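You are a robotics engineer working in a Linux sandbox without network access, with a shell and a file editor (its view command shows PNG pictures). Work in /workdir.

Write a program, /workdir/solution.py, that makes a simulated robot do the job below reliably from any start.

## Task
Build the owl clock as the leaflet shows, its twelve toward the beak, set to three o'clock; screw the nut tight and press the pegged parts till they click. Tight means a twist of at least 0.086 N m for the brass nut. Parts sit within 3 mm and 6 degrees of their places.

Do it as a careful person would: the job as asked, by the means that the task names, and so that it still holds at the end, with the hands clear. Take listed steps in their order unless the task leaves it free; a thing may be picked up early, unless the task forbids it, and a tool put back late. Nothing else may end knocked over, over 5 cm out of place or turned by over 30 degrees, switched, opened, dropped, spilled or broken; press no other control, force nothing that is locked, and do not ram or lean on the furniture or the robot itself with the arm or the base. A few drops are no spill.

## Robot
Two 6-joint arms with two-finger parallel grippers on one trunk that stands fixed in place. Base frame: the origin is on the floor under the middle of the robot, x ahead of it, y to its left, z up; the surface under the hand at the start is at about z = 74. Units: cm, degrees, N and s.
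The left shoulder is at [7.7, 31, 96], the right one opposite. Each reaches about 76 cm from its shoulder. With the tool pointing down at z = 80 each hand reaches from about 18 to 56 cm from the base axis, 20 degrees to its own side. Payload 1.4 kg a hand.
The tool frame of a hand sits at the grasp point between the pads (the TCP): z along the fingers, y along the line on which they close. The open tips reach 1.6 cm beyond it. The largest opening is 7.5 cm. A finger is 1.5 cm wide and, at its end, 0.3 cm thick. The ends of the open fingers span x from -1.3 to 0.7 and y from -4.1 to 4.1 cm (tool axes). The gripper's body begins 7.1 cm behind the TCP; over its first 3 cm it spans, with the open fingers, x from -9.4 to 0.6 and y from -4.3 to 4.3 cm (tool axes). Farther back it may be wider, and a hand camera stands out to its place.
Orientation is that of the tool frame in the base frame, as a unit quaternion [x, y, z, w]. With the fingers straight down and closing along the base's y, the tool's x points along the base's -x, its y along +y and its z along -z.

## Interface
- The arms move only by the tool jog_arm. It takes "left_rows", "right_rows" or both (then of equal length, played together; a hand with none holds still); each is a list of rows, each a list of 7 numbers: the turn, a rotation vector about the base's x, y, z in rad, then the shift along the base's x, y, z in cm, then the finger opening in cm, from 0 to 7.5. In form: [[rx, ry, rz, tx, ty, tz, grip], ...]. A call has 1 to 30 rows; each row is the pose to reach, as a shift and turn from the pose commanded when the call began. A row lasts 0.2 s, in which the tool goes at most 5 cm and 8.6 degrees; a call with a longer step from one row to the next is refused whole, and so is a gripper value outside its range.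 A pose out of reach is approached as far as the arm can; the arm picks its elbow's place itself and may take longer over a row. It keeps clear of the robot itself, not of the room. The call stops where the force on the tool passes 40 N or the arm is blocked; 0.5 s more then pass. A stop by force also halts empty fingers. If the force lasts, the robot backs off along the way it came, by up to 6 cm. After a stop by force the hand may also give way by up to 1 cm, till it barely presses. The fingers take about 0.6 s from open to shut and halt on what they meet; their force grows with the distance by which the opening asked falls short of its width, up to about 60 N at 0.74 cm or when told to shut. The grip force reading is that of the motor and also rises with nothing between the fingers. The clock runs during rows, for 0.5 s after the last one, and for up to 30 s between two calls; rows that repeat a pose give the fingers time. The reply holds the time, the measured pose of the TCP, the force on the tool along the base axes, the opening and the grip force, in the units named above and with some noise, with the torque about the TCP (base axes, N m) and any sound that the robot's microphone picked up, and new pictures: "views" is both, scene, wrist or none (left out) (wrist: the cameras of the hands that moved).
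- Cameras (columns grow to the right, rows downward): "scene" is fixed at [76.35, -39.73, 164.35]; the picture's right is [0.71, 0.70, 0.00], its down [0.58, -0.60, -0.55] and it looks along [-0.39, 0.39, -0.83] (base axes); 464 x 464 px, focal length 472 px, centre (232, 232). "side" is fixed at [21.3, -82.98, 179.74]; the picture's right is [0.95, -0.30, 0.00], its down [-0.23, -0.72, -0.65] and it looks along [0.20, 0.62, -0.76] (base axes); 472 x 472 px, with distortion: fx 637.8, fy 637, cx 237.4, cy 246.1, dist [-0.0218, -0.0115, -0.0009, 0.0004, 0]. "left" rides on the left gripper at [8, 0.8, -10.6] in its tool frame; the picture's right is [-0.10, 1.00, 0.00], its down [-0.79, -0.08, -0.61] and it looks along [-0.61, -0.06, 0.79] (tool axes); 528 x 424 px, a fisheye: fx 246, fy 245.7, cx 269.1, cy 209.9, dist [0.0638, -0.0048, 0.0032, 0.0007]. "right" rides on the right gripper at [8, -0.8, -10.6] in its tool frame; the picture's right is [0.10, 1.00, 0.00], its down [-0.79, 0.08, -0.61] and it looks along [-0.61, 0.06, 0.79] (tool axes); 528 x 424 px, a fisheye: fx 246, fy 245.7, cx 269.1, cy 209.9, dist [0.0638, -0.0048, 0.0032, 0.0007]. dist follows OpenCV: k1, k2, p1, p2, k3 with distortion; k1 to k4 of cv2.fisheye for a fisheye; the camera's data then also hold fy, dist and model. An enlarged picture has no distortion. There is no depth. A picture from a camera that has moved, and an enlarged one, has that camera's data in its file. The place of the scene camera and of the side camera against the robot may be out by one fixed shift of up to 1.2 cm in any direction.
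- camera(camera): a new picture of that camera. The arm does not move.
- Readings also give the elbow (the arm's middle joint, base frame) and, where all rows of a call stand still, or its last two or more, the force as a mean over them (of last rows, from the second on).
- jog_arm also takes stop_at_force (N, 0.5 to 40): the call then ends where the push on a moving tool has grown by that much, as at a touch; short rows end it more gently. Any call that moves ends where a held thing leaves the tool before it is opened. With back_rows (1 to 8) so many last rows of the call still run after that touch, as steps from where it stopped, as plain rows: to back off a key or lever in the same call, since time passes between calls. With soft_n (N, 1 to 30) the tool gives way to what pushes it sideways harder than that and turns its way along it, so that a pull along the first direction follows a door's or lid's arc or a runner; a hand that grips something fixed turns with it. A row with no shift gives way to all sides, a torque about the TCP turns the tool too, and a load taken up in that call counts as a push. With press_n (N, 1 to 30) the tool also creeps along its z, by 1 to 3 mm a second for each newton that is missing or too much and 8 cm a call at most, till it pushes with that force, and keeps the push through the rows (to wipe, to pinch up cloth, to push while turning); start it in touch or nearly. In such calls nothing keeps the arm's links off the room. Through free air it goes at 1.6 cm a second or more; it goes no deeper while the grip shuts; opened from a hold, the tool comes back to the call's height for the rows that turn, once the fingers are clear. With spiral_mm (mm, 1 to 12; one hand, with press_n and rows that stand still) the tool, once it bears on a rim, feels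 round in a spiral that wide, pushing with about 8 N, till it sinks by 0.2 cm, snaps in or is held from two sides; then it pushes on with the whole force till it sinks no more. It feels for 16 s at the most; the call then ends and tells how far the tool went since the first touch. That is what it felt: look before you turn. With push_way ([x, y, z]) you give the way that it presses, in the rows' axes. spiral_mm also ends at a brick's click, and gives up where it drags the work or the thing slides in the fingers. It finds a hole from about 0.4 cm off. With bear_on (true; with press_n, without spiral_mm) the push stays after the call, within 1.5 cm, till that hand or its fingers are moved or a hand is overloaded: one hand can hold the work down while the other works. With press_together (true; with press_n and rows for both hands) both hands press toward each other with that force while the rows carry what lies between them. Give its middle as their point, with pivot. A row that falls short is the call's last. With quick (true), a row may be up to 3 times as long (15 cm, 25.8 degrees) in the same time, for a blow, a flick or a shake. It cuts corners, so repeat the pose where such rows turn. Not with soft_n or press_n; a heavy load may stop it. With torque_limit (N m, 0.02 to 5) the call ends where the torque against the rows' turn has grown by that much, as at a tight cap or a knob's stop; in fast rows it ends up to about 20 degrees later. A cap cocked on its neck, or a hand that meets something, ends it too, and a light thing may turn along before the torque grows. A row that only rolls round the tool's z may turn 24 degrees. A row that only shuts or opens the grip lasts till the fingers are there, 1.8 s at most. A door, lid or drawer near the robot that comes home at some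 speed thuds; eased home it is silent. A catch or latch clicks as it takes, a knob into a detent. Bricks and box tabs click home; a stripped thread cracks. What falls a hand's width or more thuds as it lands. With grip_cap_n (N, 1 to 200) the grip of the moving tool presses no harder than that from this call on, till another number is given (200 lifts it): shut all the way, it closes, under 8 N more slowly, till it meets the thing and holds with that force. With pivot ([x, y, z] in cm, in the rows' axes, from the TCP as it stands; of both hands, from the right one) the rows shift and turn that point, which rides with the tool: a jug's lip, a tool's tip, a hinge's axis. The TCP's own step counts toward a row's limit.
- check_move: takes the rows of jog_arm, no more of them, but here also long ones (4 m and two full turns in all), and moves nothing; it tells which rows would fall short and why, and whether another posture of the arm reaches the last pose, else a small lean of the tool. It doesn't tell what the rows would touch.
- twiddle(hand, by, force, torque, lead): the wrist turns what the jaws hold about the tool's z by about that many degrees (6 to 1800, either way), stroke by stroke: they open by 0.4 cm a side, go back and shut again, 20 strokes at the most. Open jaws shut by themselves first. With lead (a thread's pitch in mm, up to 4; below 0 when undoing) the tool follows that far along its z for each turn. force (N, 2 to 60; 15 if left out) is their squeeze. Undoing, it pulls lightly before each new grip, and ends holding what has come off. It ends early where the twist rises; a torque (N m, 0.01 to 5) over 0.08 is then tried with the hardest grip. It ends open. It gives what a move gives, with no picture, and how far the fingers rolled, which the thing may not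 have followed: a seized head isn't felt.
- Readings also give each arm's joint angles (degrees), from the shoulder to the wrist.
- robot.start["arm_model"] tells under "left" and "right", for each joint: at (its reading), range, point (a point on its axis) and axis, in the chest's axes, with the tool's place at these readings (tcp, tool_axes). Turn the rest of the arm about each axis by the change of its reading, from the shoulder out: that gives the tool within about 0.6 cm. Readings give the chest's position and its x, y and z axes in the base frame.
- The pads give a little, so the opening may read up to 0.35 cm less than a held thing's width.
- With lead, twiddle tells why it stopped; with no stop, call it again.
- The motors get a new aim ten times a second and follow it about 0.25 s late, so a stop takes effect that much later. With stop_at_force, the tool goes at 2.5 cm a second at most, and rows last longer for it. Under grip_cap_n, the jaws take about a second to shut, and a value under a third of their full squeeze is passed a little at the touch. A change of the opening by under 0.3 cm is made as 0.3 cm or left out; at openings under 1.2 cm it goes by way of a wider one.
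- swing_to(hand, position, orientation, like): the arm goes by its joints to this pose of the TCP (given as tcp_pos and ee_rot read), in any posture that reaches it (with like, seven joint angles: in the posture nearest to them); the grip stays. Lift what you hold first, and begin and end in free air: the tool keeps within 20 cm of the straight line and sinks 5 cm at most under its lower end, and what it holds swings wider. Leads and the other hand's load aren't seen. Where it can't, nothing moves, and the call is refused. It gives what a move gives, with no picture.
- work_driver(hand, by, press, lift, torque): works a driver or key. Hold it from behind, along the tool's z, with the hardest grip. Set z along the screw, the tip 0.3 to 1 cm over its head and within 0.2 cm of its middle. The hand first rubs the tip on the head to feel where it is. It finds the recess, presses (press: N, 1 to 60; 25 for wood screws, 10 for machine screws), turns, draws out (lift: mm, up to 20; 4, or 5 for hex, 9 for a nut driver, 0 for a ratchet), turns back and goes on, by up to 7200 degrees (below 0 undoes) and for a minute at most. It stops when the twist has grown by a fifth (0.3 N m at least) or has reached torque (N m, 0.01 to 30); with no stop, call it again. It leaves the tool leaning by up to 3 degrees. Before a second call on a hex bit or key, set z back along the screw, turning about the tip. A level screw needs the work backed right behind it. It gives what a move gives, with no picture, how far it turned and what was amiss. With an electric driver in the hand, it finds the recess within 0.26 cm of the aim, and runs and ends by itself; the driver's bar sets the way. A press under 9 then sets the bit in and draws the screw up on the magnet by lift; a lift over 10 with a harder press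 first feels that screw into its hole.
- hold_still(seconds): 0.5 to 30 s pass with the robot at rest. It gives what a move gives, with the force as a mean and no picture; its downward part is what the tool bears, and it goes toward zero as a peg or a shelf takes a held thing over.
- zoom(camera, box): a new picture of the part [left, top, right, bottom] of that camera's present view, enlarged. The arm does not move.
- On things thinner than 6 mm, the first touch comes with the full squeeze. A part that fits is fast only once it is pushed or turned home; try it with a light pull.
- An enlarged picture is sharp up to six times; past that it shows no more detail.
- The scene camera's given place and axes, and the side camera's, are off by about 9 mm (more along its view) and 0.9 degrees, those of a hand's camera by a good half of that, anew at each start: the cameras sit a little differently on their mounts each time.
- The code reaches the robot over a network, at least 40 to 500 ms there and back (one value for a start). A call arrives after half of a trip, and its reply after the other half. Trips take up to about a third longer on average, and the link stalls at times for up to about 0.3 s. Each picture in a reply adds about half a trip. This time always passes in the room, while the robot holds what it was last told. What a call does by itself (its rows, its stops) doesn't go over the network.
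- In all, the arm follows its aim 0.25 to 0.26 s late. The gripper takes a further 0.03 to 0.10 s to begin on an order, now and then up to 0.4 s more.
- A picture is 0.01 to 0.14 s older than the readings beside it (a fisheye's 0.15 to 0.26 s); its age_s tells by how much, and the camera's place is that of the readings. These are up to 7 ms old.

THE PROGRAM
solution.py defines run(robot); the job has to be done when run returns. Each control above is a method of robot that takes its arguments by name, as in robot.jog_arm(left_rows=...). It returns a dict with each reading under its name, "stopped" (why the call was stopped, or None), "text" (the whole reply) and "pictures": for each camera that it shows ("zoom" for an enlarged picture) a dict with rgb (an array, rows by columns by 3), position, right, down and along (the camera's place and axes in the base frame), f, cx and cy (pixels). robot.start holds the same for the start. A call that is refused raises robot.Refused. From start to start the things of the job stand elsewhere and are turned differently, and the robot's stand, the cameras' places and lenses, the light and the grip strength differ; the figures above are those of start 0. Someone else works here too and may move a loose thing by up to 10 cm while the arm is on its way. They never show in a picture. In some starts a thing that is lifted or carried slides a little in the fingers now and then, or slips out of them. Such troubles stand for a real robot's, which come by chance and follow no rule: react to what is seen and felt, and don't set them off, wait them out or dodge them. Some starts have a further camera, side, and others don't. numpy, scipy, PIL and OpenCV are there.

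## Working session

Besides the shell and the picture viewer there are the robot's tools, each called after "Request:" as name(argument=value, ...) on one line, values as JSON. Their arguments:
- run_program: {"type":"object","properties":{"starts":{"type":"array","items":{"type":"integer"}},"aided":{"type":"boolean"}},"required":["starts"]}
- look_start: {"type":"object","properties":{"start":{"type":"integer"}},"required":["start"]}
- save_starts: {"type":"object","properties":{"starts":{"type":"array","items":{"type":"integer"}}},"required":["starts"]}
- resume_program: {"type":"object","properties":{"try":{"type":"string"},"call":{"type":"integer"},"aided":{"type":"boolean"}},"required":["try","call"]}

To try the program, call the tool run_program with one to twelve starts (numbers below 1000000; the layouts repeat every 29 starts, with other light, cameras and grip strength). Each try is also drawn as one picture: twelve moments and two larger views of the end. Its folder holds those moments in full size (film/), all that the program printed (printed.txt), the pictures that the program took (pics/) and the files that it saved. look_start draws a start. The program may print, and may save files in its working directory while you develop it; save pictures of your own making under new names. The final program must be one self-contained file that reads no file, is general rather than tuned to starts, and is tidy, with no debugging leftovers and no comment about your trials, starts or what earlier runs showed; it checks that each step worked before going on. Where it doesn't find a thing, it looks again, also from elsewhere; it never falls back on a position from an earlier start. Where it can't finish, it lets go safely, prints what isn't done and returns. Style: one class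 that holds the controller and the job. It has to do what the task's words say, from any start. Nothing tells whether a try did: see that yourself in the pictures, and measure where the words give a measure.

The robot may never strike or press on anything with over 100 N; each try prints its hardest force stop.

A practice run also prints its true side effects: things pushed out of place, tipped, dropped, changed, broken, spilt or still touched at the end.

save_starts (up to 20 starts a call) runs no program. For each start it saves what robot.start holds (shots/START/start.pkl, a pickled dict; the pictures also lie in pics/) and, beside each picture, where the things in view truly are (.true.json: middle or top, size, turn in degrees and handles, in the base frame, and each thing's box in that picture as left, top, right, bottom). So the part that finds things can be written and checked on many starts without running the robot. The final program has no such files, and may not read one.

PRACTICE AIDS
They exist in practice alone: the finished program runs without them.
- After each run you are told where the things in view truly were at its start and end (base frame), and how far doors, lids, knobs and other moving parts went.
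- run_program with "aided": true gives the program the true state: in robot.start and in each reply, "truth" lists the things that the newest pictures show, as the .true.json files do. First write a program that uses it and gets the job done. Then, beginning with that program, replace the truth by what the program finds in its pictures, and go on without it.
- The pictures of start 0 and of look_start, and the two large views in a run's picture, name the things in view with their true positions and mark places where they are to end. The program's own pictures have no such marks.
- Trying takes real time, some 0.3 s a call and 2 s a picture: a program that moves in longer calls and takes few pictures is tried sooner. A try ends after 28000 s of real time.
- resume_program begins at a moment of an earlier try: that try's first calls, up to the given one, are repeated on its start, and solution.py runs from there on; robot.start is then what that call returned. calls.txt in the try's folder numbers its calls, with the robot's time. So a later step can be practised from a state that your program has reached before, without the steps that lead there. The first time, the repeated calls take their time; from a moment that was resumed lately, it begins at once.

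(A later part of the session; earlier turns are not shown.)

```bash
cd /workdir && cat src/a_geometry.py src/d_controller.py
```

```text
"""Builds the owl clock with two soft arms, guided by the hand cameras.

Every thing has a small model made of convex solids. Fitting a model's edges to a picture gives
its pose; a Kalman filter joins these fits into the places of the things and the errors of the
arms. Units: cm, rad and N, unless a name says degrees.
"""
import contextlib
import itertools
import re
from types import SimpleNamespace as Record

import cv2
import numpy as np
from scipy.spatial import ConvexHull
from scipy.spatial.transform import Rotation

DEG = np.pi / 180
TABLE = 74.0
HANDS = ('left', 'right')
# No change, then a tiny change of each of six numbers, for taking slopes.
TINY = 1e-4
PROBES = np.vstack([np.zeros(6), TINY * np.eye(6)])


# ------------------------------------------------------------------ poses

def unit(v):
    return v / (np.linalg.norm(v, axis=-1, keepdims=True) + 1e-12)


def wrap(angle):
    return (angle + np.pi) % (2 * np.pi) - np.pi


def pose(shift=(0, 0, 0), turn=(0, 0, 0)):
    """A 4x4 pose from a shift and a rotation vector or matrix."""
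    turn = np.asarray(turn, float)
    T = np.eye(4)
    T[:3, :3] = turn if turn.ndim == 2 else cv2.Rodrigues(turn)[0]
    T[:3, 3] = shift
    return T


def spin(axis, angle):
    """Poses that turn about the x (0), y (1) or z (2) axis; the angle may be an array."""
    i, j = (axis + 1) % 3, (axis + 2) % 3
    T = np.zeros(np.shape(angle) + (4, 4)) + np.eye(4)
    T[..., i, i] = T[..., j, j] = np.cos(angle)
    T[..., j, i] = np.sin(angle)
    T[..., i, j] = -T[..., j, i]
    return T


def flat(x=0., y=0., z=0., yaw=0.):
    T = spin(2, yaw)
    T[:3, 3] = x, y, z
    return T


def inverse(T):
    return pose(-T[:3, :3].T @ T[:3, 3], T[:3, :3].T)


def apply(T, points):
    return np.asarray(points, float) @ T[:3, :3].T + T[:3, 3]


def turn_of(R):
    return Rotation.from_matrix(R[:3, :3]).as_rotvec()


def yaw_of(T):
    return np.arctan2(T[1, 0], T[0, 0])


def bearing(start, end):
    """The level direction from one point to another."""
    return np.arctan2(end[1] - start[1], end[0] - start[0])


def nudge(T, step):
    """T moved by a shift and a turn given in its own axes."""
    return T @ pose(step[:3], step[3:])


def step_between(A, B):
    """The step with which nudge takes A to B."""
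    D = inverse(A) @ B
    return np.r_[D[:3, 3], turn_of(D)]


def raised(T, height):
    return flat(z=height) @ T


# ------------------------------------------------------------------ the arm's geometry

DOWN = np.diag([-1., 1, -1, 1])
SHOULDER_OFFSET, UPPER_ARM, FOREARM, ELBOW_BEND, WRIST_LINK = 2.0, 26.4, 25.224, 13.761 * DEG, 7.4
WRIST_IN_TOOL = np.array([-4.4, 0, -16.63])
# Balls round the camera and the gripper, and the front edge (x and z from a shoulder) of the robot's stand,
# taken higher than it is because a press is commanded below the hand.
BALL_MIDDLES, BALL_RADII = np.array([[8, 0, -10.6], [-3.5, 0, -4.8]]), np.array([4, 8.5])
STAND_EDGE = np.array([9, -10.5])


def forward(shoulder, q):
    """The tool's pose at the joint angles q."""
    pitch = np.cumsum(q[1:4]) - [0, ELBOW_BEND, 0]
    links = np.array([UPPER_ARM, FOREARM, WRIST_LINK])
    T = spin(1, pitch[2] - np.pi) @ spin(0, q[4] - np.pi / 2) @ spin(2, q[5]) @ DOWN
    T[:3, 3] = [SHOULDER_OFFSET + links @ np.sin(pitch), 0, links @ np.cos(pitch)] - T[:3, :3] @ WRIST_IN_TOOL
    return flat(*shoulder, -q[0]) @ T


def backward(shoulder, T):
    """Joint angles for one tool pose or many, and by how many cm each lies within reach."""
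    wrist = T[..., :3, 3] + T[..., :3, :3] @ WRIST_IN_TOOL - shoulder
    q1 = -np.arctan2(wrist[..., 1], wrist[..., 0])
    M = spin(2, q1) @ T @ DOWN
    pitch = np.pi + np.arctan2(M[..., 0, 2], M[..., 2, 2])
    q5 = np.pi / 2 - np.arcsin(np.clip(M[..., 1, 2], -1, 1))
    q6 = np.arctan2(M[..., 1, 0], M[..., 1, 1])
    out = np.hypot(wrist[..., 0], wrist[..., 1]) - SHOULDER_OFFSET - WRIST_LINK * np.sin(pitch)
    up = wrist[..., 2] - WRIST_LINK * np.cos(pitch)
    span = np.hypot(out, up)
    bend = np.arccos(np.clip((span ** 2 - UPPER_ARM ** 2 - FOREARM ** 2) / (2 * UPPER_ARM * FOREARM), -1, .999))
    q2 = np.arctan2(out, up) - np.arctan2(FOREARM * np.sin(bend), UPPER_ARM + FOREARM * np.cos(bend))
    q3 = bend + ELBOW_BEND
    return np.stack([q1, q2, q3, pitch - q2 - q3, q5, q6], -1), UPPER_ARM + FOREARM - span


def upright(x, y, z, yaw=0., lean=0.):
    """A tool pose pointing down, its fingers leaning forward in the direction yaw."""
    return flat(x, y, z, yaw) @ spin(1, -lean) @ DOWN


# ------------------------------------------------------------------ the controller and the job

# An arm's errors: of its base, joint zeros, sag, backlash, the tool's seat, and a rest that wanders.
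BASE, ZERO, SAG, BACKLASH, SEAT, WANDER = (slice(6 * k, 6 * k + 6) for k in range(6))
ARM_SPREAD = np.r_[.7, .7, .9, np.array([.8, 1.2, .8, 1, 1, 1, 2, 2, 1.5, .01, .05, .08, .3, .3, .01,
                                         .15, .1, .06, .1, .12, .06]) * DEG,
                   .3, .3, .3, np.array([.5, .5, 4, .05, .05, .06, .1, .08, .08]) * DEG]
ARM_USUAL = np.r_[np.zeros(15), np.array([.4, .3, 0, -.2, -.1, 0, -.03, -.13, -.02]) * DEG, np.zeros(12)]
FRICTION = np.array([.5, 1.3, 1.1, .8, .75, .75]) * DEG
STIFFNESS, PLAY = np.array([80, 80, 80, 10, 10, 10]), .2 * DEG
WAYS, RUN_UP, EASE = np.array([1, 1, 1, -1, 1, 1]), 3 * DEG, FRICTION * [.4, .6, .6, .6, .4, .6]
LEAST_ELBOW = ELBOW_BEND + 12 * DEG
REGRASP_COST = 3.
HOVER, TIGHT_SPARE = .5, .6
HELD_SPREAD = np.array([.04, .06, .04, .6 * DEG, 1.5 * DEG, 1.5 * DEG])
SLID_SPREAD = np.array([.3, .08, .3, 1.5 * DEG, 8 * DEG, 3 * DEG])
TILT_SPREAD, STEEP_TILTS = np.array([.3, .08, .08]), circle(35 * DEG, 8)
OFFSETS = np.array(list(itertools.product(np.linspace(-.36, .36, 25), repeat=2)))
JIGGLE = np.array([[0, 0, 0], [0, 0, 0], [1, 0, 0], [-1, 0, 0], [0, 1, 0], [0, -1, 0]]) * .1
CARRY_GRIP, NUT_GRIP, FIRM_GRIP = 30, 32, 55
NUT_PITCH, NUT_RUN, NUT_HOLD, NUT_TWIST = .1, .6, .36, .15
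TROUBLES = InterruptedError, RuntimeError, ValueError, IndexError


@contextlib.contextmanager
def going_on():
    """Reports a setback, which is raised as an InterruptedError, and lets the work go on."""
    try:
        yield
    except InterruptedError as setback:
        print(f'Setback: {setback}.')


class OwlClockBuilder:
    """Finds the parts, carries each to its place on the board and makes it fast."""

    def __init__(self, robot):
        self.robot = robot
        self.reply = robot.start
        self.state = np.tile(ARM_USUAL, 2)
        self.spread = np.diag(np.tile(ARM_SPREAD, 2) ** 2)
        self.arms = [self.describe_arm(index, hand) for index, hand in enumerate(HANDS)]
        self.things = []
        self.board = None
        self.steps = leaflet_steps()
        self.working = self.arms[0]
        self.clicked = False
        self.cut_short = False
        self.knocks = 0
        self.lost_at = None
        self.twists = []
        self.flaws = []
        self.known_table = None
        self.bad_spots = np.zeros((0, 2))

    # -------------------------------------------------------------- where the arms are

    def describe_arm(self, index, hand):
        start = self.robot.start
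        model = start['arm_model'][hand]
        chest = np.subtract(start[hand + '_tcp_pos'], model['tcp'])
        shoulder = chest + [*model['point'][0][:2], model['point'][1][2]]
        q = self.joint_angles(hand, model['at'])
        limits = np.sort([self.joint_angles(hand, ends) for ends in np.transpose(model['range'])], axis=0)
        tool = forward(shoulder, q)
        mount = inverse(tool) @ self.camera_reading(start['pictures'][hand])
        return Record(hand=hand, shoulder=shoulder, limits=limits,
                      errors=np.arange(36) + 36 * index, q=q, aim=tool, anchored=False, pull=np.zeros(6),
                      friction=np.array([FRICTION, -FRICTION]), given_mount=mount, mount=mount,
                      gap=start[hand + '_finger_gap'], grip=7.5, holds=None, approaches=0)

    @staticmethod
    def joint_angles(hand, readings):
        """The six joint angles, those of the mirrored right arm counted like the left arm's."""
        q = np.array(readings)[[0, 1, 3, 4, 5, 6]] * DEG
        return q if hand == 'left' else q * [-1, 1, 1, 1, -1, -1] + [0, 0, 0, 0, np.pi, 0]

    @staticmethod
    def camera_reading(picture):
        axes = np.array([picture['right'], picture['down'], picture['along']]).T
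        return pose(picture['position'], Rotation.from_matrix(axes).as_matrix())

    @staticmethod
    def bending(errors, q, pull):
        """By how much the joints truly differ from their readings; pull tells which way each last went."""
        pitch = np.cumsum(q[..., 1:4], -1) - [0, ELBOW_BEND, 0]
        load = np.zeros(q.shape)
        load[..., 3:0:-1] = np.cumsum((np.sin(pitch) * [7.5, 5, 1.4])[..., ::-1], -1)
        load[..., 4] = .6 * np.cos(q[..., 4]) * np.cos(pitch[..., 2])
        return errors[ZERO] + errors[SAG] * load + errors[BACKLASH] * pull + errors[WANDER]

    def tool(self, arm, state=None, q=None):
        """Where the fingers truly are, or would be at the readings q."""
        errors = (self.state if state is None else state)[arm.errors]
        q = arm.q if q is None else q
        chain = forward((0, 0, 0), q + self.bending(errors, q, arm.pull))
        return nudge(nudge(pose(arm.shoulder), errors[BASE]) @ chain, errors[SEAT])

    def camera(self, arm, state=None):
        return self.tool(arm, state) @ arm.mount

    def solve(self, arm, T, pull=0.):
        """The readings at which the fingers truly are at T (one pose or many), and the reach to spare."""
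        errors = self.state[arm.errors]
        base, seat = nudge(pose(arm.shoulder), errors[BASE]), nudge(np.eye(4), errors[SEAT])
        bent, spare = backward(np.zeros(3), inverse(base) @ T @ inverse(seat))
        return bent - self.bending(errors, bent, pull), spare

    def joints_for(self, arm, T, pull=0.):
        return self.solve(arm, T, pull)[0]

    def room(self, arm, T):
        """How freely the arm reaches T (one pose or many): 1 or more is ample, below 0 is not at all."""
        q, spare = self.solve(arm, T)
        to_limits = np.minimum(q - arm.limits[0], arm.limits[1] - q).min(-1)
        balls = (T[..., None, :3, 3] + BALL_MIDDLES @ np.swapaxes(T[..., :3, :3], -1, -2) - arm.shoulder)[..., ::2]
        to_stand = (np.linalg.norm(np.maximum(balls - STAND_EDGE, 0), axis=-1) - BALL_RADII).min(-1)
        return np.min([(spare - .3) / 3, (to_limits - 3 * DEG) / (12 * DEG), (to_stand - .8) / 3], axis=0)

    def note_joints(self, arm, q):
        keep = np.exp(-np.abs(q - arm.q).sum() / (40 * DEG))
        wander = arm.errors[WANDER]
        self.state[wander] *= keep
        self.spread[wander] *= keep
        self.spread[:, wander] *= keep
        self.spread[wander, wander] += (1 - keep ** 2) * ARM_SPREAD[WANDER] ** 2
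        arm.pull = np.clip(arm.pull + (q - arm.q) / PLAY, -1, 1)
        arm.q = q

    def listen(self, reply):
        self.clicked |= any(line.startswith('heard') and ('snap' in line or 'click' in line)
                            for line in reply['text'].splitlines())
        return reply

    def note(self, reply):
        """Takes in the readings of a reply; the TCP's place sharpens the rounded joint angles."""
        self.reply = self.listen(reply)
        for arm in self.arms:
            q = self.joint_angles(arm.hand, reply[arm.hand + '_joint angles'])
            places = np.array([forward(arm.shoulder, q + change)[:3, 3] for change in PROBES])
            slope = (places[1:] - places[0]).T / TINY
            miss = reply[arm.hand + '_tcp_pos'] - places[0]
            self.note_joints(arm, q + slope.T @ np.linalg.solve(slope @ slope.T + 100 * np.eye(3), miss))
            arm.gap = reply[arm.hand + '_finger_gap']
        return reply

    # -------------------------------------------------------------- moving

    @staticmethod
    def check_hold(arm):
        if arm.holds and arm.gap < arm.holds.width - .35:
            raise InterruptedError(f'the {arm.holds.kind} has left the fingers')

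    def play(self, arm, aims, pressing=False, **options):
        """Commands the poses one a row, with rows put in where a step is too long."""
        rows = []
        for before, aim in zip([arm.aim] + aims, aims):
            step = step_between(before, aim)
            count = int(max(np.linalg.norm(step[:3]) / 4.8, np.linalg.norm(step[3:]) / (8.3 * DEG))) + 1
            rows += [nudge(before, step * k / count) for k in range(1, count + 1)]
        for first in range(0, len(rows), 30):
            batch = rows[first:first + 30]
            numbers = [[*turn_of(aim @ inverse(arm.aim)), *(aim - arm.aim)[:3, 3], arm.grip] for aim in batch]
            reply = self.robot.jog_arm(**{arm.hand + '_rows': np.array(numbers).tolist()}, **options)
            arm.aim = batch[-1]
            self.note(reply)
            short_row = re.search(r'out of reach.*?row (\d+)', reply['text'])
            self.cut_short = bool(reply['stopped']) or 'out of reach' in reply['text']
            if self.cut_short:
                still_pressing = pressing and short_row and not reply['stopped']
                arm.aim = batch[int(short_row[1]) - 1] if still_pressing else forward(arm.shoulder, arm.q)
                arm.anchored = False
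                break
        self.check_hold(arm)
        if reply['stopped'] and not pressing:
            self.knocks += 'force' in reply['stopped']
            raise (RuntimeError if self.knocks > 2 else InterruptedError)('the hand was stopped on its way')

    def anchor(self, arm):
        """After a call that ended early, makes the commanded pose known again by commanding the present one."""
        if arm.anchored:
            return
        here = forward(arm.shoulder, arm.q)
        try:
            reply = self.robot.swing_to(hand=arm.hand, position=here[:3, 3].tolist(),
                                        orientation=Rotation.from_matrix(here[:3, :3]).as_quat().tolist(),
                                        like=list(self.reply[arm.hand + '_joint angles']))
        except self.robot.Refused:
            return
        arm.aim, arm.anchored = here, not reply['stopped']
        self.note(reply)

    def glide(self, arm, path, speed=3.5):
        """Follows a path of joint angles smoothly, each motor leading by its joint's friction."""
        path = np.array(path)
        path += np.outer(np.maximum(0, LEAST_ELBOW - path[:, 2]), [0, -.5, 1, -.5, 0, 0])
        path = np.array([arm.q, *np.clip(path, arm.limits[0] + 2.5 * DEG, arm.limits[1] - 2.5 * DEG)])
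        places = np.array([forward(arm.shoulder, q)[:3, 3] for q in path])
        lengths = np.maximum(np.linalg.norm(np.diff(places, axis=0), axis=1),
                             np.linalg.norm(np.diff(path, axis=0), axis=1) / (2.5 * DEG))
        marks = np.r_[0, np.cumsum(lengths + 1e-6)]
        left, pace, ticks = 0., .3, []
        while left < marks[-1]:
            ticks.append(marks[-1] - left)
            left += min(pace, speed, 1.2 + np.sqrt(1.2 * (marks[-1] - left)))
            pace *= 1.6
        lead = backward(arm.shoulder, arm.aim)[0] - arm.q
        rest, aims = arm.q, []
        for tick in ticks[::-1]:
            q = np.array([np.interp(tick, marks, column) for column in path.T])
            moving = np.abs(q - rest) > .08 * DEG
            lead = np.where(moving, np.where(q > rest, *arm.friction), lead + rest - q)
            rest = np.where(moving, q, rest)
            aims.append(forward(arm.shoulder, q + lead))
            lead = lead + q - rest
        self.play(arm, aims + aims[-1:])

    def line(self, arm, start, end):
        """Joint angles along the straight line between two true poses."""
        step = step_between(start, end)
        count = int(max(np.linalg.norm(step[:3]) / 2, np.linalg.norm(step[3:]) / (8 * DEG))) + 1
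        return [self.joints_for(arm, nudge(start, step * k / count)) for k in range(1, count + 1)]

    def set_grip(self, arm, opening, **options):
        arm.grip = float(np.clip(opening, 0, 7.5))
        self.play(arm, [arm.aim], **options)

    # -------------------------------------------------------------- where the things are

    def add_thing(self, kind, place, on=None):
        """Gives a thing six slots in the filter: x, y and yaw, and a rise and two tilts that are mostly nil."""
        thing = Record(kind=kind, model=MODELS[kind], slots=len(self.state) + np.arange(6), on=None, z=TABLE,
                       tilted=False, strayed=self.lost_at is not None, done=False,
                       taken=None, in_hand=None, slid=False, width=0.)
        self.state = np.r_[self.state, np.zeros(6)]
        self.spread = np.pad(self.spread, (0, 6))
        self.things.append(thing)
        self.put(thing, place, on)
        return thing

    def put(self, thing, place, on=None, spread=1.):
        """Takes the thing to lie level at this place, known to spread cm, on the table or on a thing."""
        local = place if on is None else inverse(self.place(on)) @ place
        thing.on, thing.z, thing.tilted = on, local[2, 3], False
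        self.state[thing.slots] = local[0, 3], local[1, 3], yaw_of(local), 0, 0, 0
        self.spread[thing.slots] = self.spread[:, thing.slots] = 0
        self.loosen(thing, spread)

    def loosen(self, thing, spread):
        turn = 1e-3 if thing.kind in ROUND else spread / (8 if thing.kind == 'board' else 3)
        self.spread[thing.slots, thing.slots] += np.r_[spread, spread, turn, TILT_SPREAD * thing.tilted] ** 2

    def tilt(self, thing, place):
        """Takes the thing to lie tilted as this pose is, at a height that is known only roughly."""
        local = place if thing.on is None else inverse(self.place(thing.on)) @ place
        tilts = unit(np.cross([0, 0, 1], local[:3, 2])) * np.arccos(min(1, local[2, 2]))
        self.state[thing.slots[[2, 4, 5]]] = yaw_of(pose(turn=-tilts) @ local), *tilts[:2]
        thing.tilted = True
        self.loosen(thing, 0)

    def place(self, thing, state=None):
        for arm in self.arms:
            if arm.holds is thing:
                return self.tool(arm, state=state) @ thing.in_hand
        x, y, yaw, rise, *tilts = (self.state if state is None else state)[thing.slots]
        local = pose((x, y, thing.z + rise), (*tilts, 0)) @ flat(yaw=yaw)
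        return local if thing.on is None else self.place(thing.on, state) @ local

    def snap(self, arm, points=None):
        """A picture by the hand's camera, enlarged on the world points if some are given."""
        if points is None:
            picture = self.listen(self.robot.camera(camera=arm.hand))['pictures'][arm.hand]
        else:
            lens = self.robot.start['pictures'][arm.hand]
            size = np.array(lens['rgb'].shape[1::-1])
            pixels = np.clip(project(lens, apply(inverse(self.camera(arm)), points)), 0, size)
            half = np.clip(np.ptp(pixels, axis=0).max() / 2, 64, 150)
            middle = np.clip((pixels.max(0) + pixels.min(0)) / 2, half + 1, size - half - 1)
            corners = [int(v) for v in np.r_[middle - half, middle + half]]
            picture = self.listen(self.robot.zoom(camera=arm.hand, box=corners))['pictures']['zoom']
        self.note_joints(arm, backward(arm.shoulder, self.camera_reading(picture) @ inverse(arm.given_mount))[0])
        return dict(picture, smooth=cv2.GaussianBlur(picture['rgb'].astype('f4'), (0, 0), .7))

    def bounds(self, thing, margin):
        """World points round a thing, that far outside it."""
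        ring = stack(circle(margin, 8), 0)
        return apply(self.place(thing), (corners_of(thing.model)[:, None] + ring).reshape(-1, 3))

    @staticmethod
    def hand_screens(arm):
        """The hand and what it holds, with poses in its camera's frame."""
        hand = inverse(arm.mount)
        held = [(arm.holds.model, hand @ arm.holds.in_hand, .12)] if arm.holds else []
        return [(gripper_model(arm.gap), hand, .1), (GRIPPER_BODY, hand, .3)] + held

    def screens(self, arm, seen):
        """What may hide a thing from the arm's camera, with poses in the camera's frame."""
        back = inverse(self.camera(arm))
        near = [thing for thing in self.lying(seen) if thing is not self.board
                and np.linalg.norm((self.place(thing) - self.place(seen))[:2, 3]) < 25]
        return (self.hand_screens(arm)[:2 if seen is arm.holds else 3]
                + [(thing.model, back @ self.place(thing), .4 if thing.kind == 'face' and not seen.on else .12)
                   for thing in near])

    @staticmethod
    def fit_floor(thing, T):
        """The covariance that the faults of a model leave in a fit at T, however sharp the picture."""
        large = thing.kind == 'board'
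        depth = np.r_[inverse(T)[:3, 3], 0, 0, 0] * (.001 if large else max(.006, .012 / thing.model[0].radius))
        return np.outer(depth, depth) + np.diag(np.r_[[.012] * 3, [(.06 if large else .6) * DEG] * 3] ** 2)

    def measure(self, arm, picture, thing, span=0., near=None):
        """Fits a lying thing in a picture and, if the fit is good, updates the filter with it.

        The thing is sought up to span from where it is thought to be, or from the pose near.
        """
        guess = inverse(self.camera(arm)) @ self.place(thing)
        slots, below = arm.errors, thing
        while below:
            slots, below = np.r_[slots, below.slots], below.on
        slope = np.zeros((6, len(self.state)))
        for slot in slots:
            state = self.state.copy()
            state[slot] += TINY
            slope[:, slot] = step_between(guess, inverse(self.camera(arm, state)) @ self.place(thing, state)) / TINY
        large, floor, screens = thing.kind == 'board', self.fit_floor(thing, guess), self.screens(arm, thing)
        start = guess if near is None else inverse(self.camera(arm)) @ near
        if span:
            turns = [0.] if thing.kind in ROUND else np.arange(-2, 3) * (1.5 if large else 6) * DEG
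            start = search_plane(picture, thing.model, start, span, turns, screens)
        leeway = .3 + span + np.linalg.norm((start - guess)[:3, 3])
        loose = slope @ self.spread @ slope.T + floor
        rest = TILT_SPREAD if thing.tilted else (.02, .001, .001)
        loose += np.diag([leeway, leeway, *rest, 1e-3 if thing.kind in ROUND else .1 + leeway / 8]) ** 2
        reaches = FAR if np.sqrt(loose[2, 2]) > .3 or not (large or span) else NEAR
        fit = fit_edges(picture, thing.model, guess, loose, screens, start, reaches)
        if fit.score < .5 or fit.count < (60 if large else 14):
            return None
        for _ in range(2):
            expected = slope @ self.spread @ slope.T + floor
            weights = np.linalg.inv(expected)
            narrowed = np.linalg.inv(fit.information + weights)
            step = narrowed @ fit.evidence
            fit.surprise = step @ weights @ step + (step - fit.step) @ fit.information @ (step - fit.step)
            if fit.surprise < 30:
                break
            log('  surprise', thing.kind, fit.surprise, fit.score, fit.count, fit.step / UNITS)
            if large and (fit.score < .62 or fit.count < 110):
                return None
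            self.loosen(thing, leeway)
            self.spread[arm.errors[WANDER], arm.errors[WANDER]] += (3 * ARM_SPREAD[WANDER]) ** 2
        else:
            return None
        gain = self.spread @ slope.T @ weights
        self.state += gain @ step
        self.spread -= gain @ (expected - narrowed) @ gain.T
        self.spread = (self.spread + self.spread.T) / 2
        return fit

    def mind_tab(self, arm, picture, part):
        """Turns the loose movement's square by quarters, so that its tab lies where the picture shows it."""
        seen = inverse(self.camera(arm)) @ self.place(part)
        marks = tab_marks(picture, seen, self.screens(arm, part))
        log('tab', marks * 100)
        self.state[part.slots[2]] += np.argmax(marks * [1.3, 1, 1, 1]) * np.pi / 2

    def measure_held(self, arm, picture=None):
        """Fits the held part in a picture: as it was taken, unless it fits clearly better as having slid."""
        def fit_with(spread, starts, reaches):
            freedom = to_part @ np.diag(spread ** 2) @ to_part.T + floor / 2
            if part.kind in ROUND:
                freedom[5] = freedom[:, 5] = [0, 0, 0, 0, 0, 1e-8]
            fit = max((fit_edges(picture, part.model, guess, freedom + floor, screens, hand @ start, reaches)
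                       for start in starts), key=lambda fit: fit.score)
            weighed = np.linalg.solve(freedom + floor, fit.step)
            fit.in_hand = nudge(part.taken, freedom @ weighed)
            blade = fit.good[(fit.edges.body == BLADE) & (part.kind in POINTERS)]
            fit.score *= fit.count >= 14 and fit.step @ weighed < 20 and 2 * blade.sum() >= len(blade)
            return fit

        part, hand = arm.holds, inverse(arm.mount)
        picture = picture or self.snap(arm, self.bounds(part, 1))
        guess, to_part = hand @ part.taken, np.kron(np.eye(2), part.taken[:3, :3].T)
        floor, screens = self.fit_floor(part, guess), self.screens(arm, part)
        fit = max((fit_with(HELD_SPREAD, [part.in_hand], reaches) for reaches in (NEAR[2:], NEAR)),
                  key=lambda fit: fit.score)
        if fit.score < .85:
            slid = fit_with(SLID_SPREAD, [pose((x, 0, z), (0, tilt * DEG, 0)) @ part.taken for x in (-.5, 0, .5)
                                          for z in (0, .5) for tilt in (-10, 0, 10)], FAR)
            if slid.score > max(.5, fit.score + .12):
                log('SLID', part.kind, step_between(inverse(part.taken), inverse(slid.in_hand)) / UNITS, fit.score, slid.score)
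                fit, part.taken, part.slid = slid, slid.in_hand, True
        if fit.score < .5:
            return None
        part.in_hand = fit.in_hand
        return fit

    def calibrate_camera(self, arm):
        """Finds how the camera sits on the hand from pictures of the fingers."""
        given = inverse(arm.given_mount)
        spread = np.diag([.5, .5, .5, .007, .007, .007]) ** 2
        information, evidence, start = np.linalg.inv(spread), np.zeros(6), None
        for opening in (7.5, 4.5, 2):
            self.set_grip(arm, opening)
            model = gripper_model(arm.gap)
            tips = apply(self.tool(arm), stack(circle(arm.gap / 2 + 2), 0))
            picture = self.snap(arm, None if start is None else tips)
            fit = fit_edges(picture, model, given, spread, [(GRIPPER_BODY, given, .5)], start,
                            (25, *FAR) if start is None else NEAR)
            if fit.score > .5:
                information, evidence = information + fit.information, evidence + fit.evidence
                start = nudge(given, np.linalg.solve(information, evidence))
                arm.mount = inverse(start)
        self.set_grip(arm, 7.5)
```

```bash
cd /workdir && cat src/c_task.py src/h_job.py; cat t37.py; cat t36.py; cat t29.py
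```

```text
# ------------------------------------------------------------------ grasps and places

def grasp_table(kind):
    """Ways to hold a part: the point between the pads, the fingers' heading, the width, the
    heights between which the pads bear, and a cost."""
    def ways(x, y, headings, width, low, high, cost=0.):
        return [Record(x=x, y=y, heading=h * DEG, width=width, low=low, high=high, cost=cost) for h in headings]

    any_way = range(0, 360, 15)
    if kind == 'board':
        return [way for x, h in ((0, 90), (0, 270), (2, 0), (-2, 180)) for way in ways(x, 0, [h], 6.04, 1.35, 1.83)]
    if kind == 'wing':
        return ways(0, 0, (90, 270), 3.53, .17, .9)
    if kind == 'foot':
        return ways(0, -.35, (0, 180), 2.88, .17, .85) + ways(0, -1.05, (90, 270), 3.66, .17, .85, 1)
    if kind == 'beak':
        return (ways(0, -.53, (0, 180), 2.81, .2, 1.2, .3) + ways(-.22, .24, (64.3, 244.3), 2.49, .2, 1.2)
                + ways(.22, .24, (115.7, 295.7), 2.49, .2, 1.2))
    if kind == 'movement':
        return ways(0, 0, (90, 270), 5.1, 1.12, 1.6) + ways(0, 0, any_way, .99, 1.95, 2.7, 4.5)
    if kind == 'face':
        return [way for h in any_way for side in (-90, 90)
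                for way in ways(5.8 * np.cos(h * DEG), 5.8 * np.sin(h * DEG), [h + side], .6, .58, 1.3)]
    if kind in POINTERS:
        # Below 180 degrees the blade points away from the camera, and shows only midway between the fingers.
        askew = [abs(np.cos(h * DEG)) for h in any_way]
        costs = [9 if h < 180 and h % 90 else min(4 * share, 3) for h, share in zip(any_way, askew)]
        return [way for h, share, cost in zip(any_way, askew, costs)
                for way in ways(0, 0, [h], 1.57, .17 if share < .6 else .36, .75, cost)]
    width, high = dict(eye=(5.2, .9), pupil=(2.39, .95), nut=(2.4, .75), cap=(1.29, .75))[kind]
    return ways(0, 0, any_way, width, .17, high)


def tool_on_part(way, lean):
    """The tool's pose in the part's frame, with the pads' bearing patch centred on the grasp point."""
    profile = np.array([[.796, 0, -1.222], [.779, 0, 1.47], [-.292, 0, 1.508], [-1.378, 0, .272]])
    ahead, _, up = apply(upright(0, 0, 0, lean=lean), profile).T
    tip = up.argmin()
    level = up[tip] + .6 * (way.high - way.low)
    middle = (np.interp(level, up[tip::-1], ahead[tip::-1]) + np.interp(level, up[tip:], ahead[tip:])) / 2
    return flat(way.x, way.y, way.low, way.heading) @ upright(-middle, 0, -up[tip], lean=lean)


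LEANS = np.array([-36, -24, -12, 0, 8, 16, 24, 32, 39, 45, 51]) * DEG
GRASPS = {kind: [Record(**vars(way) | dict(cost=way.cost + 6 * (lean < 0)), lean=lean, tool=tool_on_part(way, lean))
                 for way in grasp_table(kind) for lean in LEANS] for kind in MODELS if kind not in FALLEN}


def waist_grasp(kind, heading, lean):
    """A grasp of a pupil or cap so near the fingertips that they stay off the table at any lean."""
    height, width = apply(resting(kind), [0, 0, WAIST])[2], np.ptp(MODELS[kind][0].corners[:, 1])
    return Record(heading=heading, width=width, low=0., high=height + .3, lean=lean, cost=0.,
                  tool=upright(0, 0, height, heading, lean) @ pose((-.27, 0, -1.24)))


# A fallen part turns by a quarter or more when it is taken leaning backward and set down leaning far forward.
TAKING_LEANS, SETTING_LEANS = np.array([-39, 8, 24, 39]) * DEG, np.array([51, 60, 68]) * DEG
GRASPS |= {kind: [waist_grasp(kind, heading * DEG, lean) for heading in range(0, 360, 15 if kind in ROUND else 180)
                  for lean in TAKING_LEANS if kind in ROUND or heading == 0 or lean > 0]
           for kind in FALLEN if kind not in STANDING}
FLAT = 'wing', 'foot', 'beak', 'hour', 'minute'
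GRASPS |= {'overturned ' + kind: [Record(**vars(way), lean=lean, tool=tool_on_part(way, lean))
                                  for way in grasp_table(kind) if way.cost < 2.5 for lean in TAKING_LEANS]
           for kind in FLAT}


def setting_grasp(model, grasp, lean):
    """The pose at which the tool, turned to a new lean, stands a part on its edge where it could also lie."""
    tool = upright(0, 0, 0, lean=lean)
    corners = np.vstack([apply(tool @ inverse(grasp.tool), corners_of(model)),
                         apply(raised(tool, -.1), finger_points(0))])
    ahead, _, low = corners[corners[:, 2].argmin()]
    stand = flat(*middle_of(model), 0, grasp.heading) @ flat(model[0].radius - ahead, 0, -low)
    return Record(width=grasp.width, tool=stand @ tool)


def touch_table(x, y, z, gap):
    """Ways to set the fingertips on a point of a part."""
    ways = [Record(x=x, y=y, heading=heading * DEG, width=gap, low=z, high=z) for heading in range(0, 360, 15)]
    return [Record(**vars(way), lean=lean, tool=tool_on_part(way, lean)) for way in ways for lean in LEANS]


def finger_points(*gaps):
    """Points on the fingers at these openings, in the tool's frame."""
    points = np.vstack([FINGER_POINTS, FINGER_BACKS])
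    return np.vstack([points * [1, side, 1] + [0, side * gap / 2, 0] for gap in gaps for side in (-1, 1)])


# Rolled on its side, the hand can lean far without its camera meeting the table. The lower finger is then a ramp.
RAKE_LEAN, RAKE_SLOPE = 62 * DEG, .325


def rake_touches(model, along):
    """Ways to lay the shut fingers over a far part's edge or, less surely, on its top, to draw it in."""
    touches = []
    for heading, side, (beyond, cost) in itertools.product(range(-40, 41, 20), (-1, 1), ((.8, 6.), (-1.2, 14.))):
        frame = along @ flat(yaw=heading * DEG)
        ahead, aside, up = apply(inverse(frame), model[0].points).T
        ramp = up + RAKE_SLOPE * ahead
        edge = ramp > ramp.max() - .02
        x, y = max(ahead[edge].mean() + beyond, 0), aside[edge].mean()
        tip = flat(x, y, min(ramp.max() - RAKE_SLOPE * x, up.max()))
        tool = upright(0, 0, 0, lean=RAKE_LEAN) @ spin(2, side * np.pi / 2) @ pose((-.3, side * .28, -1.49))
        touches.append(Record(width=0., tool=frame @ tip @ tool, cost=cost + abs(heading) / 20))
    return touches


def drag_touches(model, way):
    """Ways to slide a part in a direction of its own frame: the fingers behind it, in a hole, or as a rake."""
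    along = flat(*middle_of(model), 0, way + np.pi)
    behind, aside, up = apply(inverse(along), np.vstack([body.points for body in model])).T
    touches = [touch for touch in touch_table(0, 0, .1, 1.) if abs(np.sin(touch.heading)) < .8]
    for touch in touches:
        x, _, z = apply(touch.tool, finger_points(touch.width)).T
        foot, overhang = x[z < .4].min(), x[z < up.max()].min()
        offset = behind[np.abs(aside) < 1].max() + max(.45 - foot, -overhang)
        touch.tool = along @ flat(offset) @ touch.tool
        touch.cost = 3 * abs(np.sin(touch.heading)) + 2 * min(foot - overhang, 1.5)
    holes = [body.middle - [0, 0, .1] for body in model if body.lines == 'hole' and body.radius < .7]
    touches += [Record(**vars(touch), cost=9.) for middle in holes for touch in touch_table(*middle, 0.)[1::3]
                if abs(touch.lean) > 20 * DEG]
    return touches + rake_touches(model, along)


SHAFT_TOP = 6.4


def step(kind, x, y, z, top=SHAFT_TOP, yaw=0.):
    """One step of the leaflet: a part's place on the board and the top of the peg or shaft that it goes over.

    slack is how far off it may land, sunk how far past the top it is surely on, and stop how high
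    above its place it may stand before it is pressed or let go.
    """
    return Record(kind=kind, place=flat(x, y, z, yaw), top=top, part=None, tried=[], drags=[], misses=0,
                  clicks=kind not in ('eye', 'face', 'nut'), sunk=.23 if kind == 'cap' else .3,
                  slack=dict(movement=.1, face=.25, nut=.2, hour=.12, minute=.08, cap=.07).get(kind, .14),
                  stop=dict(eye=.2, face=.3, nut=.95).get(kind, .5))


def leaflet_steps():
    return [step('wing', 8.8, .7, 1.2, 2.1), step('wing', -8.8, .7, 1.2, 2.1),
            step('foot', 3.4, -8.1, 1.2, 2.1), step('foot', -3.4, -8.1, 1.2, 2.1),
            step('beak', 0, 8.3, 1.2, 2.1),
            step('eye', 3.6, 11.5, 1.2, 2.9), step('eye', -3.6, 11.5, 1.2, 2.9),
            step('pupil', 3.6, 11.5, 2.1, 2.9), step('pupil', -3.6, 11.5, 2.1, 2.9),
            step('movement', 0, 0, 1.2, 1.83), step('face', 0, 0, 2.8), step('nut', 0, 0, 3.2),
            step('hour', 0, 0, 4.1, yaw=-90 * DEG), step('minute', 0, 0, 4.95), step('cap', 0, 0, 5.8)]


# For a press from above: the height of a part's top, and the opening that straddles its peg or shaft.
TOPS = dict(wing=(.9, 1.2), foot=(.9, 1.), beak=(1.2, 0.), eye=(.9, 2.), pupil=(1.37, 0.), movement=(1.6, 3.4),
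            hour=(.8, .8), minute=(.8, .7), cap=(1.1, 0.))



    # -------------------------------------------------------------- the job

    def bring(self, job):
        """Makes the next move with a part for a step. Returns whether it has come onto its peg."""
        self.seek(job.kind, self.lost_at)
        parts = [part for part in self.named(job.kind) if not part.done]
        parts = [part for part in parts if part.on] or parts
        job.misses += 1
        if parts[-1].kind in STANDING or job.misses % 6 == 0:
            self.upset(job, parts[-1])
            return False
        plan = min((self.plan(job, part) for part in parts), key=lambda plan: plan.cost)
        log('plan', plan.part.kind, plan.arm.hand, plan.grasp.lean / DEG, plan.cost, six(self.place(plan.part))[[0, 1, 5]],
            plan.spot is not None and six(plan.spot)[[0, 1, 5]])
        if not np.isfinite(plan.cost):
            if any(np.isfinite(self.placing_costs(arm, job, plan.part)[0]).any() for arm in self.arms):
                self.drag(job, plan.part)
            else:
                self.shift_board()
            return False
        job.tried.append((plan.arm, plan.grasp))
        self.pick(plan.arm, plan.part, plan.grasp)
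        job.misses = 0
        if plan.spot is not None:
            self.lay_down(plan.arm, plan.spot)
            return False
        self.clicked = False
        try:
            self.thread_on(plan.arm, job, plan.turn)
        except InterruptedError:
            if not self.clicked:
                raise
        job.part = plan.part
        self.drive_home(plan.arm, job)
        if not (self.clicked or self.is_on_peg(plan.arm, job)):
            job.part = None
            raise InterruptedError(f'the {job.kind} has not gone onto its peg')
        if job.kind != 'nut':
            self.let_go(plan.arm, self.board)
            self.rise(plan.arm, 3)
        return True

    def find_on_seat(self, job):
        """Checks a step's part from where the hand is, and if need be from other sides."""
        arm = self.working
        for turn in (None, -40, 40):
            if turn:
                arm.grip = 7.5
                self.go_to_view(arm, self.viewpoint(arm, self.goal_of(job)[:3, 3], 3, 85, turn * DEG))
            seat = self.check_seat(arm, job)
            if seat:
                return seat
        return None

    def true_up(self, job):
        """Takes a part that is still loose on its peg and turns it till it points the right way."""
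        costs = [self.placing_costs(arm, job, job.part)[0] for arm in self.arms]
        index, best = np.unravel_index(np.argmin(costs), np.shape(costs))
        arm = self.arms[index]
        self.take(arm, job.part, GRASPS[job.kind][best])
        self.turn_true(arm, job, DEG)
        if job.clicks:
            self.drive_home(arm, job)
        self.relax(arm)
        self.let_go(arm, self.board)
        self.rise(arm, 3)

    def make_fast(self, job):
        """Sees to it that a part on its peg has clicked home, sits low and points the right way.

        One that sits low and does not click under hard presses has gone home unheard, unless it is
        the movement, which may be wedged, or a flat part that has fallen and may be upside down.
        """
        if job.kind == 'face':
            self.named('movement')[0].model = SHAFT_ABOVE_FACE
        if job.kind == 'nut':
            return self.screw_nut(job)
        part, presses = job.part, 2 if job.kind in TOPS else 0
        for attempt in range(9):
            seat, loose = self.find_on_seat(job), job.clicks and not self.clicked
            if not seat and not (loose and attempt == 0 and job.kind in POINTERS):
                self.lose(part, 'is not on its peg')
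            high, suspect = not seat or seat.height > .25, job.kind in FLAT and part.strayed
            if seat and not self.clicked and abs(seat.turn) > min(2 + .8 * attempt, 5.5) * DEG:
                self.true_up(job)
            elif (loose or high) and presses:
                presses -= 1
                self.press_from_above(job)
            elif not self.clicked and (high or suspect or job.kind == 'movement'):
                part.kind, job.part = 'overturned ' * suspect + job.kind, None
                raise InterruptedError(f'the {job.kind} does not go home, and is taken off again')
            else:
                doubts = {'was not heard to click': loose, 'sits high': high, 'is askew': abs(seat.turn) > 6 * DEG}
                self.flaws += [f'the {job.kind} {doubt}' for doubt, true in doubts.items() if true]
                return
        raise RuntimeError(f'the {job.kind} cannot be turned true')

    def tick_off(self, job):
        """Marks a step as done. A clock hand is from now on taken to be centred on the shaft."""
        part = job.part
        part.done, part.z = True, job.place[2, 3]
        if job.kind in POINTERS:
            seat = flat(*self.goal_of(job)[:3, 3], yaw_of(self.place(part)))
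            self.put(part, seat, self.named('movement')[0], .008)
            self.spread[part.slots[2:4], part.slots[2:4]] += [(2 * DEG) ** 2, .04 ** 2]

    def install(self, job):
        """Does one step of the leaflet, and goes on after setbacks."""
        for _ in range(30):
            with going_on():
                self.empty_hand()
                if job.part or self.bring(job):
                    self.make_fast(job)
                    return self.tick_off(job)
        raise RuntimeError(f'the {job.kind} cannot be put in its place')

    def prepare_board(self):
        for _ in range(4):
            with going_on():
                return self.shift_board()

    def withdraw(self):
        """Lets go of what is held, and takes the hand away from the work."""
        for _ in range(3):
            with contextlib.suppress(*TROUBLES, self.robot.Refused):
                self.empty_hand()
                return self.park(self.working)

    def build(self):
        try:
            self.survey()
            self.prepare_board()
            for job in self.steps:
                self.install(job)
            print(', but '.join(['The owl clock is built', *self.flaws]) + '.')
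        except (*TROUBLES, self.robot.Refused) as reason:
            left = [job.kind for job in self.steps if not (job.part and job.part.done)]
            print(f'Giving up: {reason}. Not done: {", ".join(left)}.')
        self.withdraw()


def run(robot):
    OwlClockBuilder(robot).build()
from dev import *
import json
def ortho(p,z=74.,S=3.):
    X,Y=np.meshgrid(np.arange(105,15,-1/S),np.arange(75,-55,-1/S),indexing='ij')
    C=OwlClockBuilder.camera_reading(p);P=apply(inverse(C),np.stack([X,Y,0*X+z],-1).reshape(-1,3));u=project(p,P).reshape(*X.shape,2).astype('f4')
    im=cv2.remap(p['rgb'],u[...,0],u[...,1],cv2.INTER_LINEAR)
    for x in range(20,105,10):cv2.line(im,(0,int((105-x)*S)),(12,int((105-x)*S)),(255,255,0));cv2.putText(im,str(x),(14,int((105-x)*S)+4),0,.35,(255,255,0))
    for y in range(-40,75,20):cv2.putText(im,str(y),(int((75-y)*S)-6,im.shape[0]-4),0,.35,(255,255,0))
    for s in (30,-30):cv2.circle(im,(int((75-s)*S),int((105-6)*S)),int(60*S),(0,255,0))
    return im
if __name__=='__main__':
    ims=[]
    for n in range(23):
        s=pickle.load(open(f'shots/{n}/start.pkl','rb'));im=ortho(s['pictures']['scene']);cv2.putText(im,str(n),(340,20),0,.6,(255,0,255),2);ims.append(im)
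    ims+=[0*ims[0]]*2
    Image.fromarray(np.vstack([np.hstack(ims[k:k+5]) for k in range(0,25,5)])).save('tmp/m.png')
import glob,sys,os
from PIL import Image,ImageDraw
import numpy as np
runs=sorted(d for p in sys.argv[2:] for d in glob.glob(f'runs/{p}_start*'))
W=232;cols=8
M=Image.new('RGB',(cols*W,((len(runs)-1)//cols+1)*W))
for k,r in enumerate(runs):
    F=sorted(glob.glob(r+'/film/*.png'));a,b=[np.array(Image.open(f).convert('RGB').resize((W,W))).astype(float) for f in (F[0],F[-1])]
    im=np.dstack([a.mean(2),b.mean(2),b.mean(2)]).astype('u1');im=Image.fromarray(im);ImageDraw.Draw(im).text((2,2),r[5:],fill='yellow')
    M.paste(im,(k%cols*W,k//cols*W))
M.save(sys.argv[1])
import json,glob,pickle,sys
from dev import *
def layout(n):
    D=[]
    for f in sorted(glob.glob(f'shots/{n}/pics/*.true.json')):
        t=json.load(open(f));t=t if isinstance(t,list) else t.get('things',t)
        for o in t:
            if not any(d['name']==o['name'] and np.allclose(d['centre'],o['centre'],atol=.2) for d in D):D.append(o)
    return D
class R:
    def __init__(s,n):s.start=pickle.load(open(f'shots/{n}/start.pkl','rb'))
def make(n):
    j=OwlClockBuilder(R(n))
    D=[o for o in layout(n) if o['name'] in NAMES]
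    for o in sorted(D,key=lambda o:o['name']!='owl board'):
        P=truepose(o);P[2,3]=TABLE
        t=j.add_thing(NAMES[o['name']],P)
        if t.kind=='board':j.board=t
    j.known_table=cv2.convexHull(np.vstack([apply(j.place(t),corners_of(t.model))[:,:2] for t in j.things]).astype('f4'))
    return j
if __name__=='__main__':
  for n in [*range(23),44,48,77,106,135,164,51,80,109]:
    j=make(n);sh=[a.shoulder for a in j.arms]
    d=sorted((min(np.linalg.norm(j.place(t)[:2,3]-s[:2]) for s in sh),t.kind,j.place(t)[:2,3].round(1).tolist()) for t in j.things)
    near=sorted((j.place(t)[0,3]-sh[0][0],t.kind,round(j.place(t)[1,3])) for t in j.things)
    print(n,len(j.things),np.round(sh[0],1),'far',[(round(a,1),b) for a,b,c in d[-3:]],'near',[(round(a,1),b,c) for a,b,c in near[:2]])
  print([ (o['name'],o['centre'],o.get('size'),o.get('yaw')) for o in layout(19) if o['name'] not in NAMES])
```

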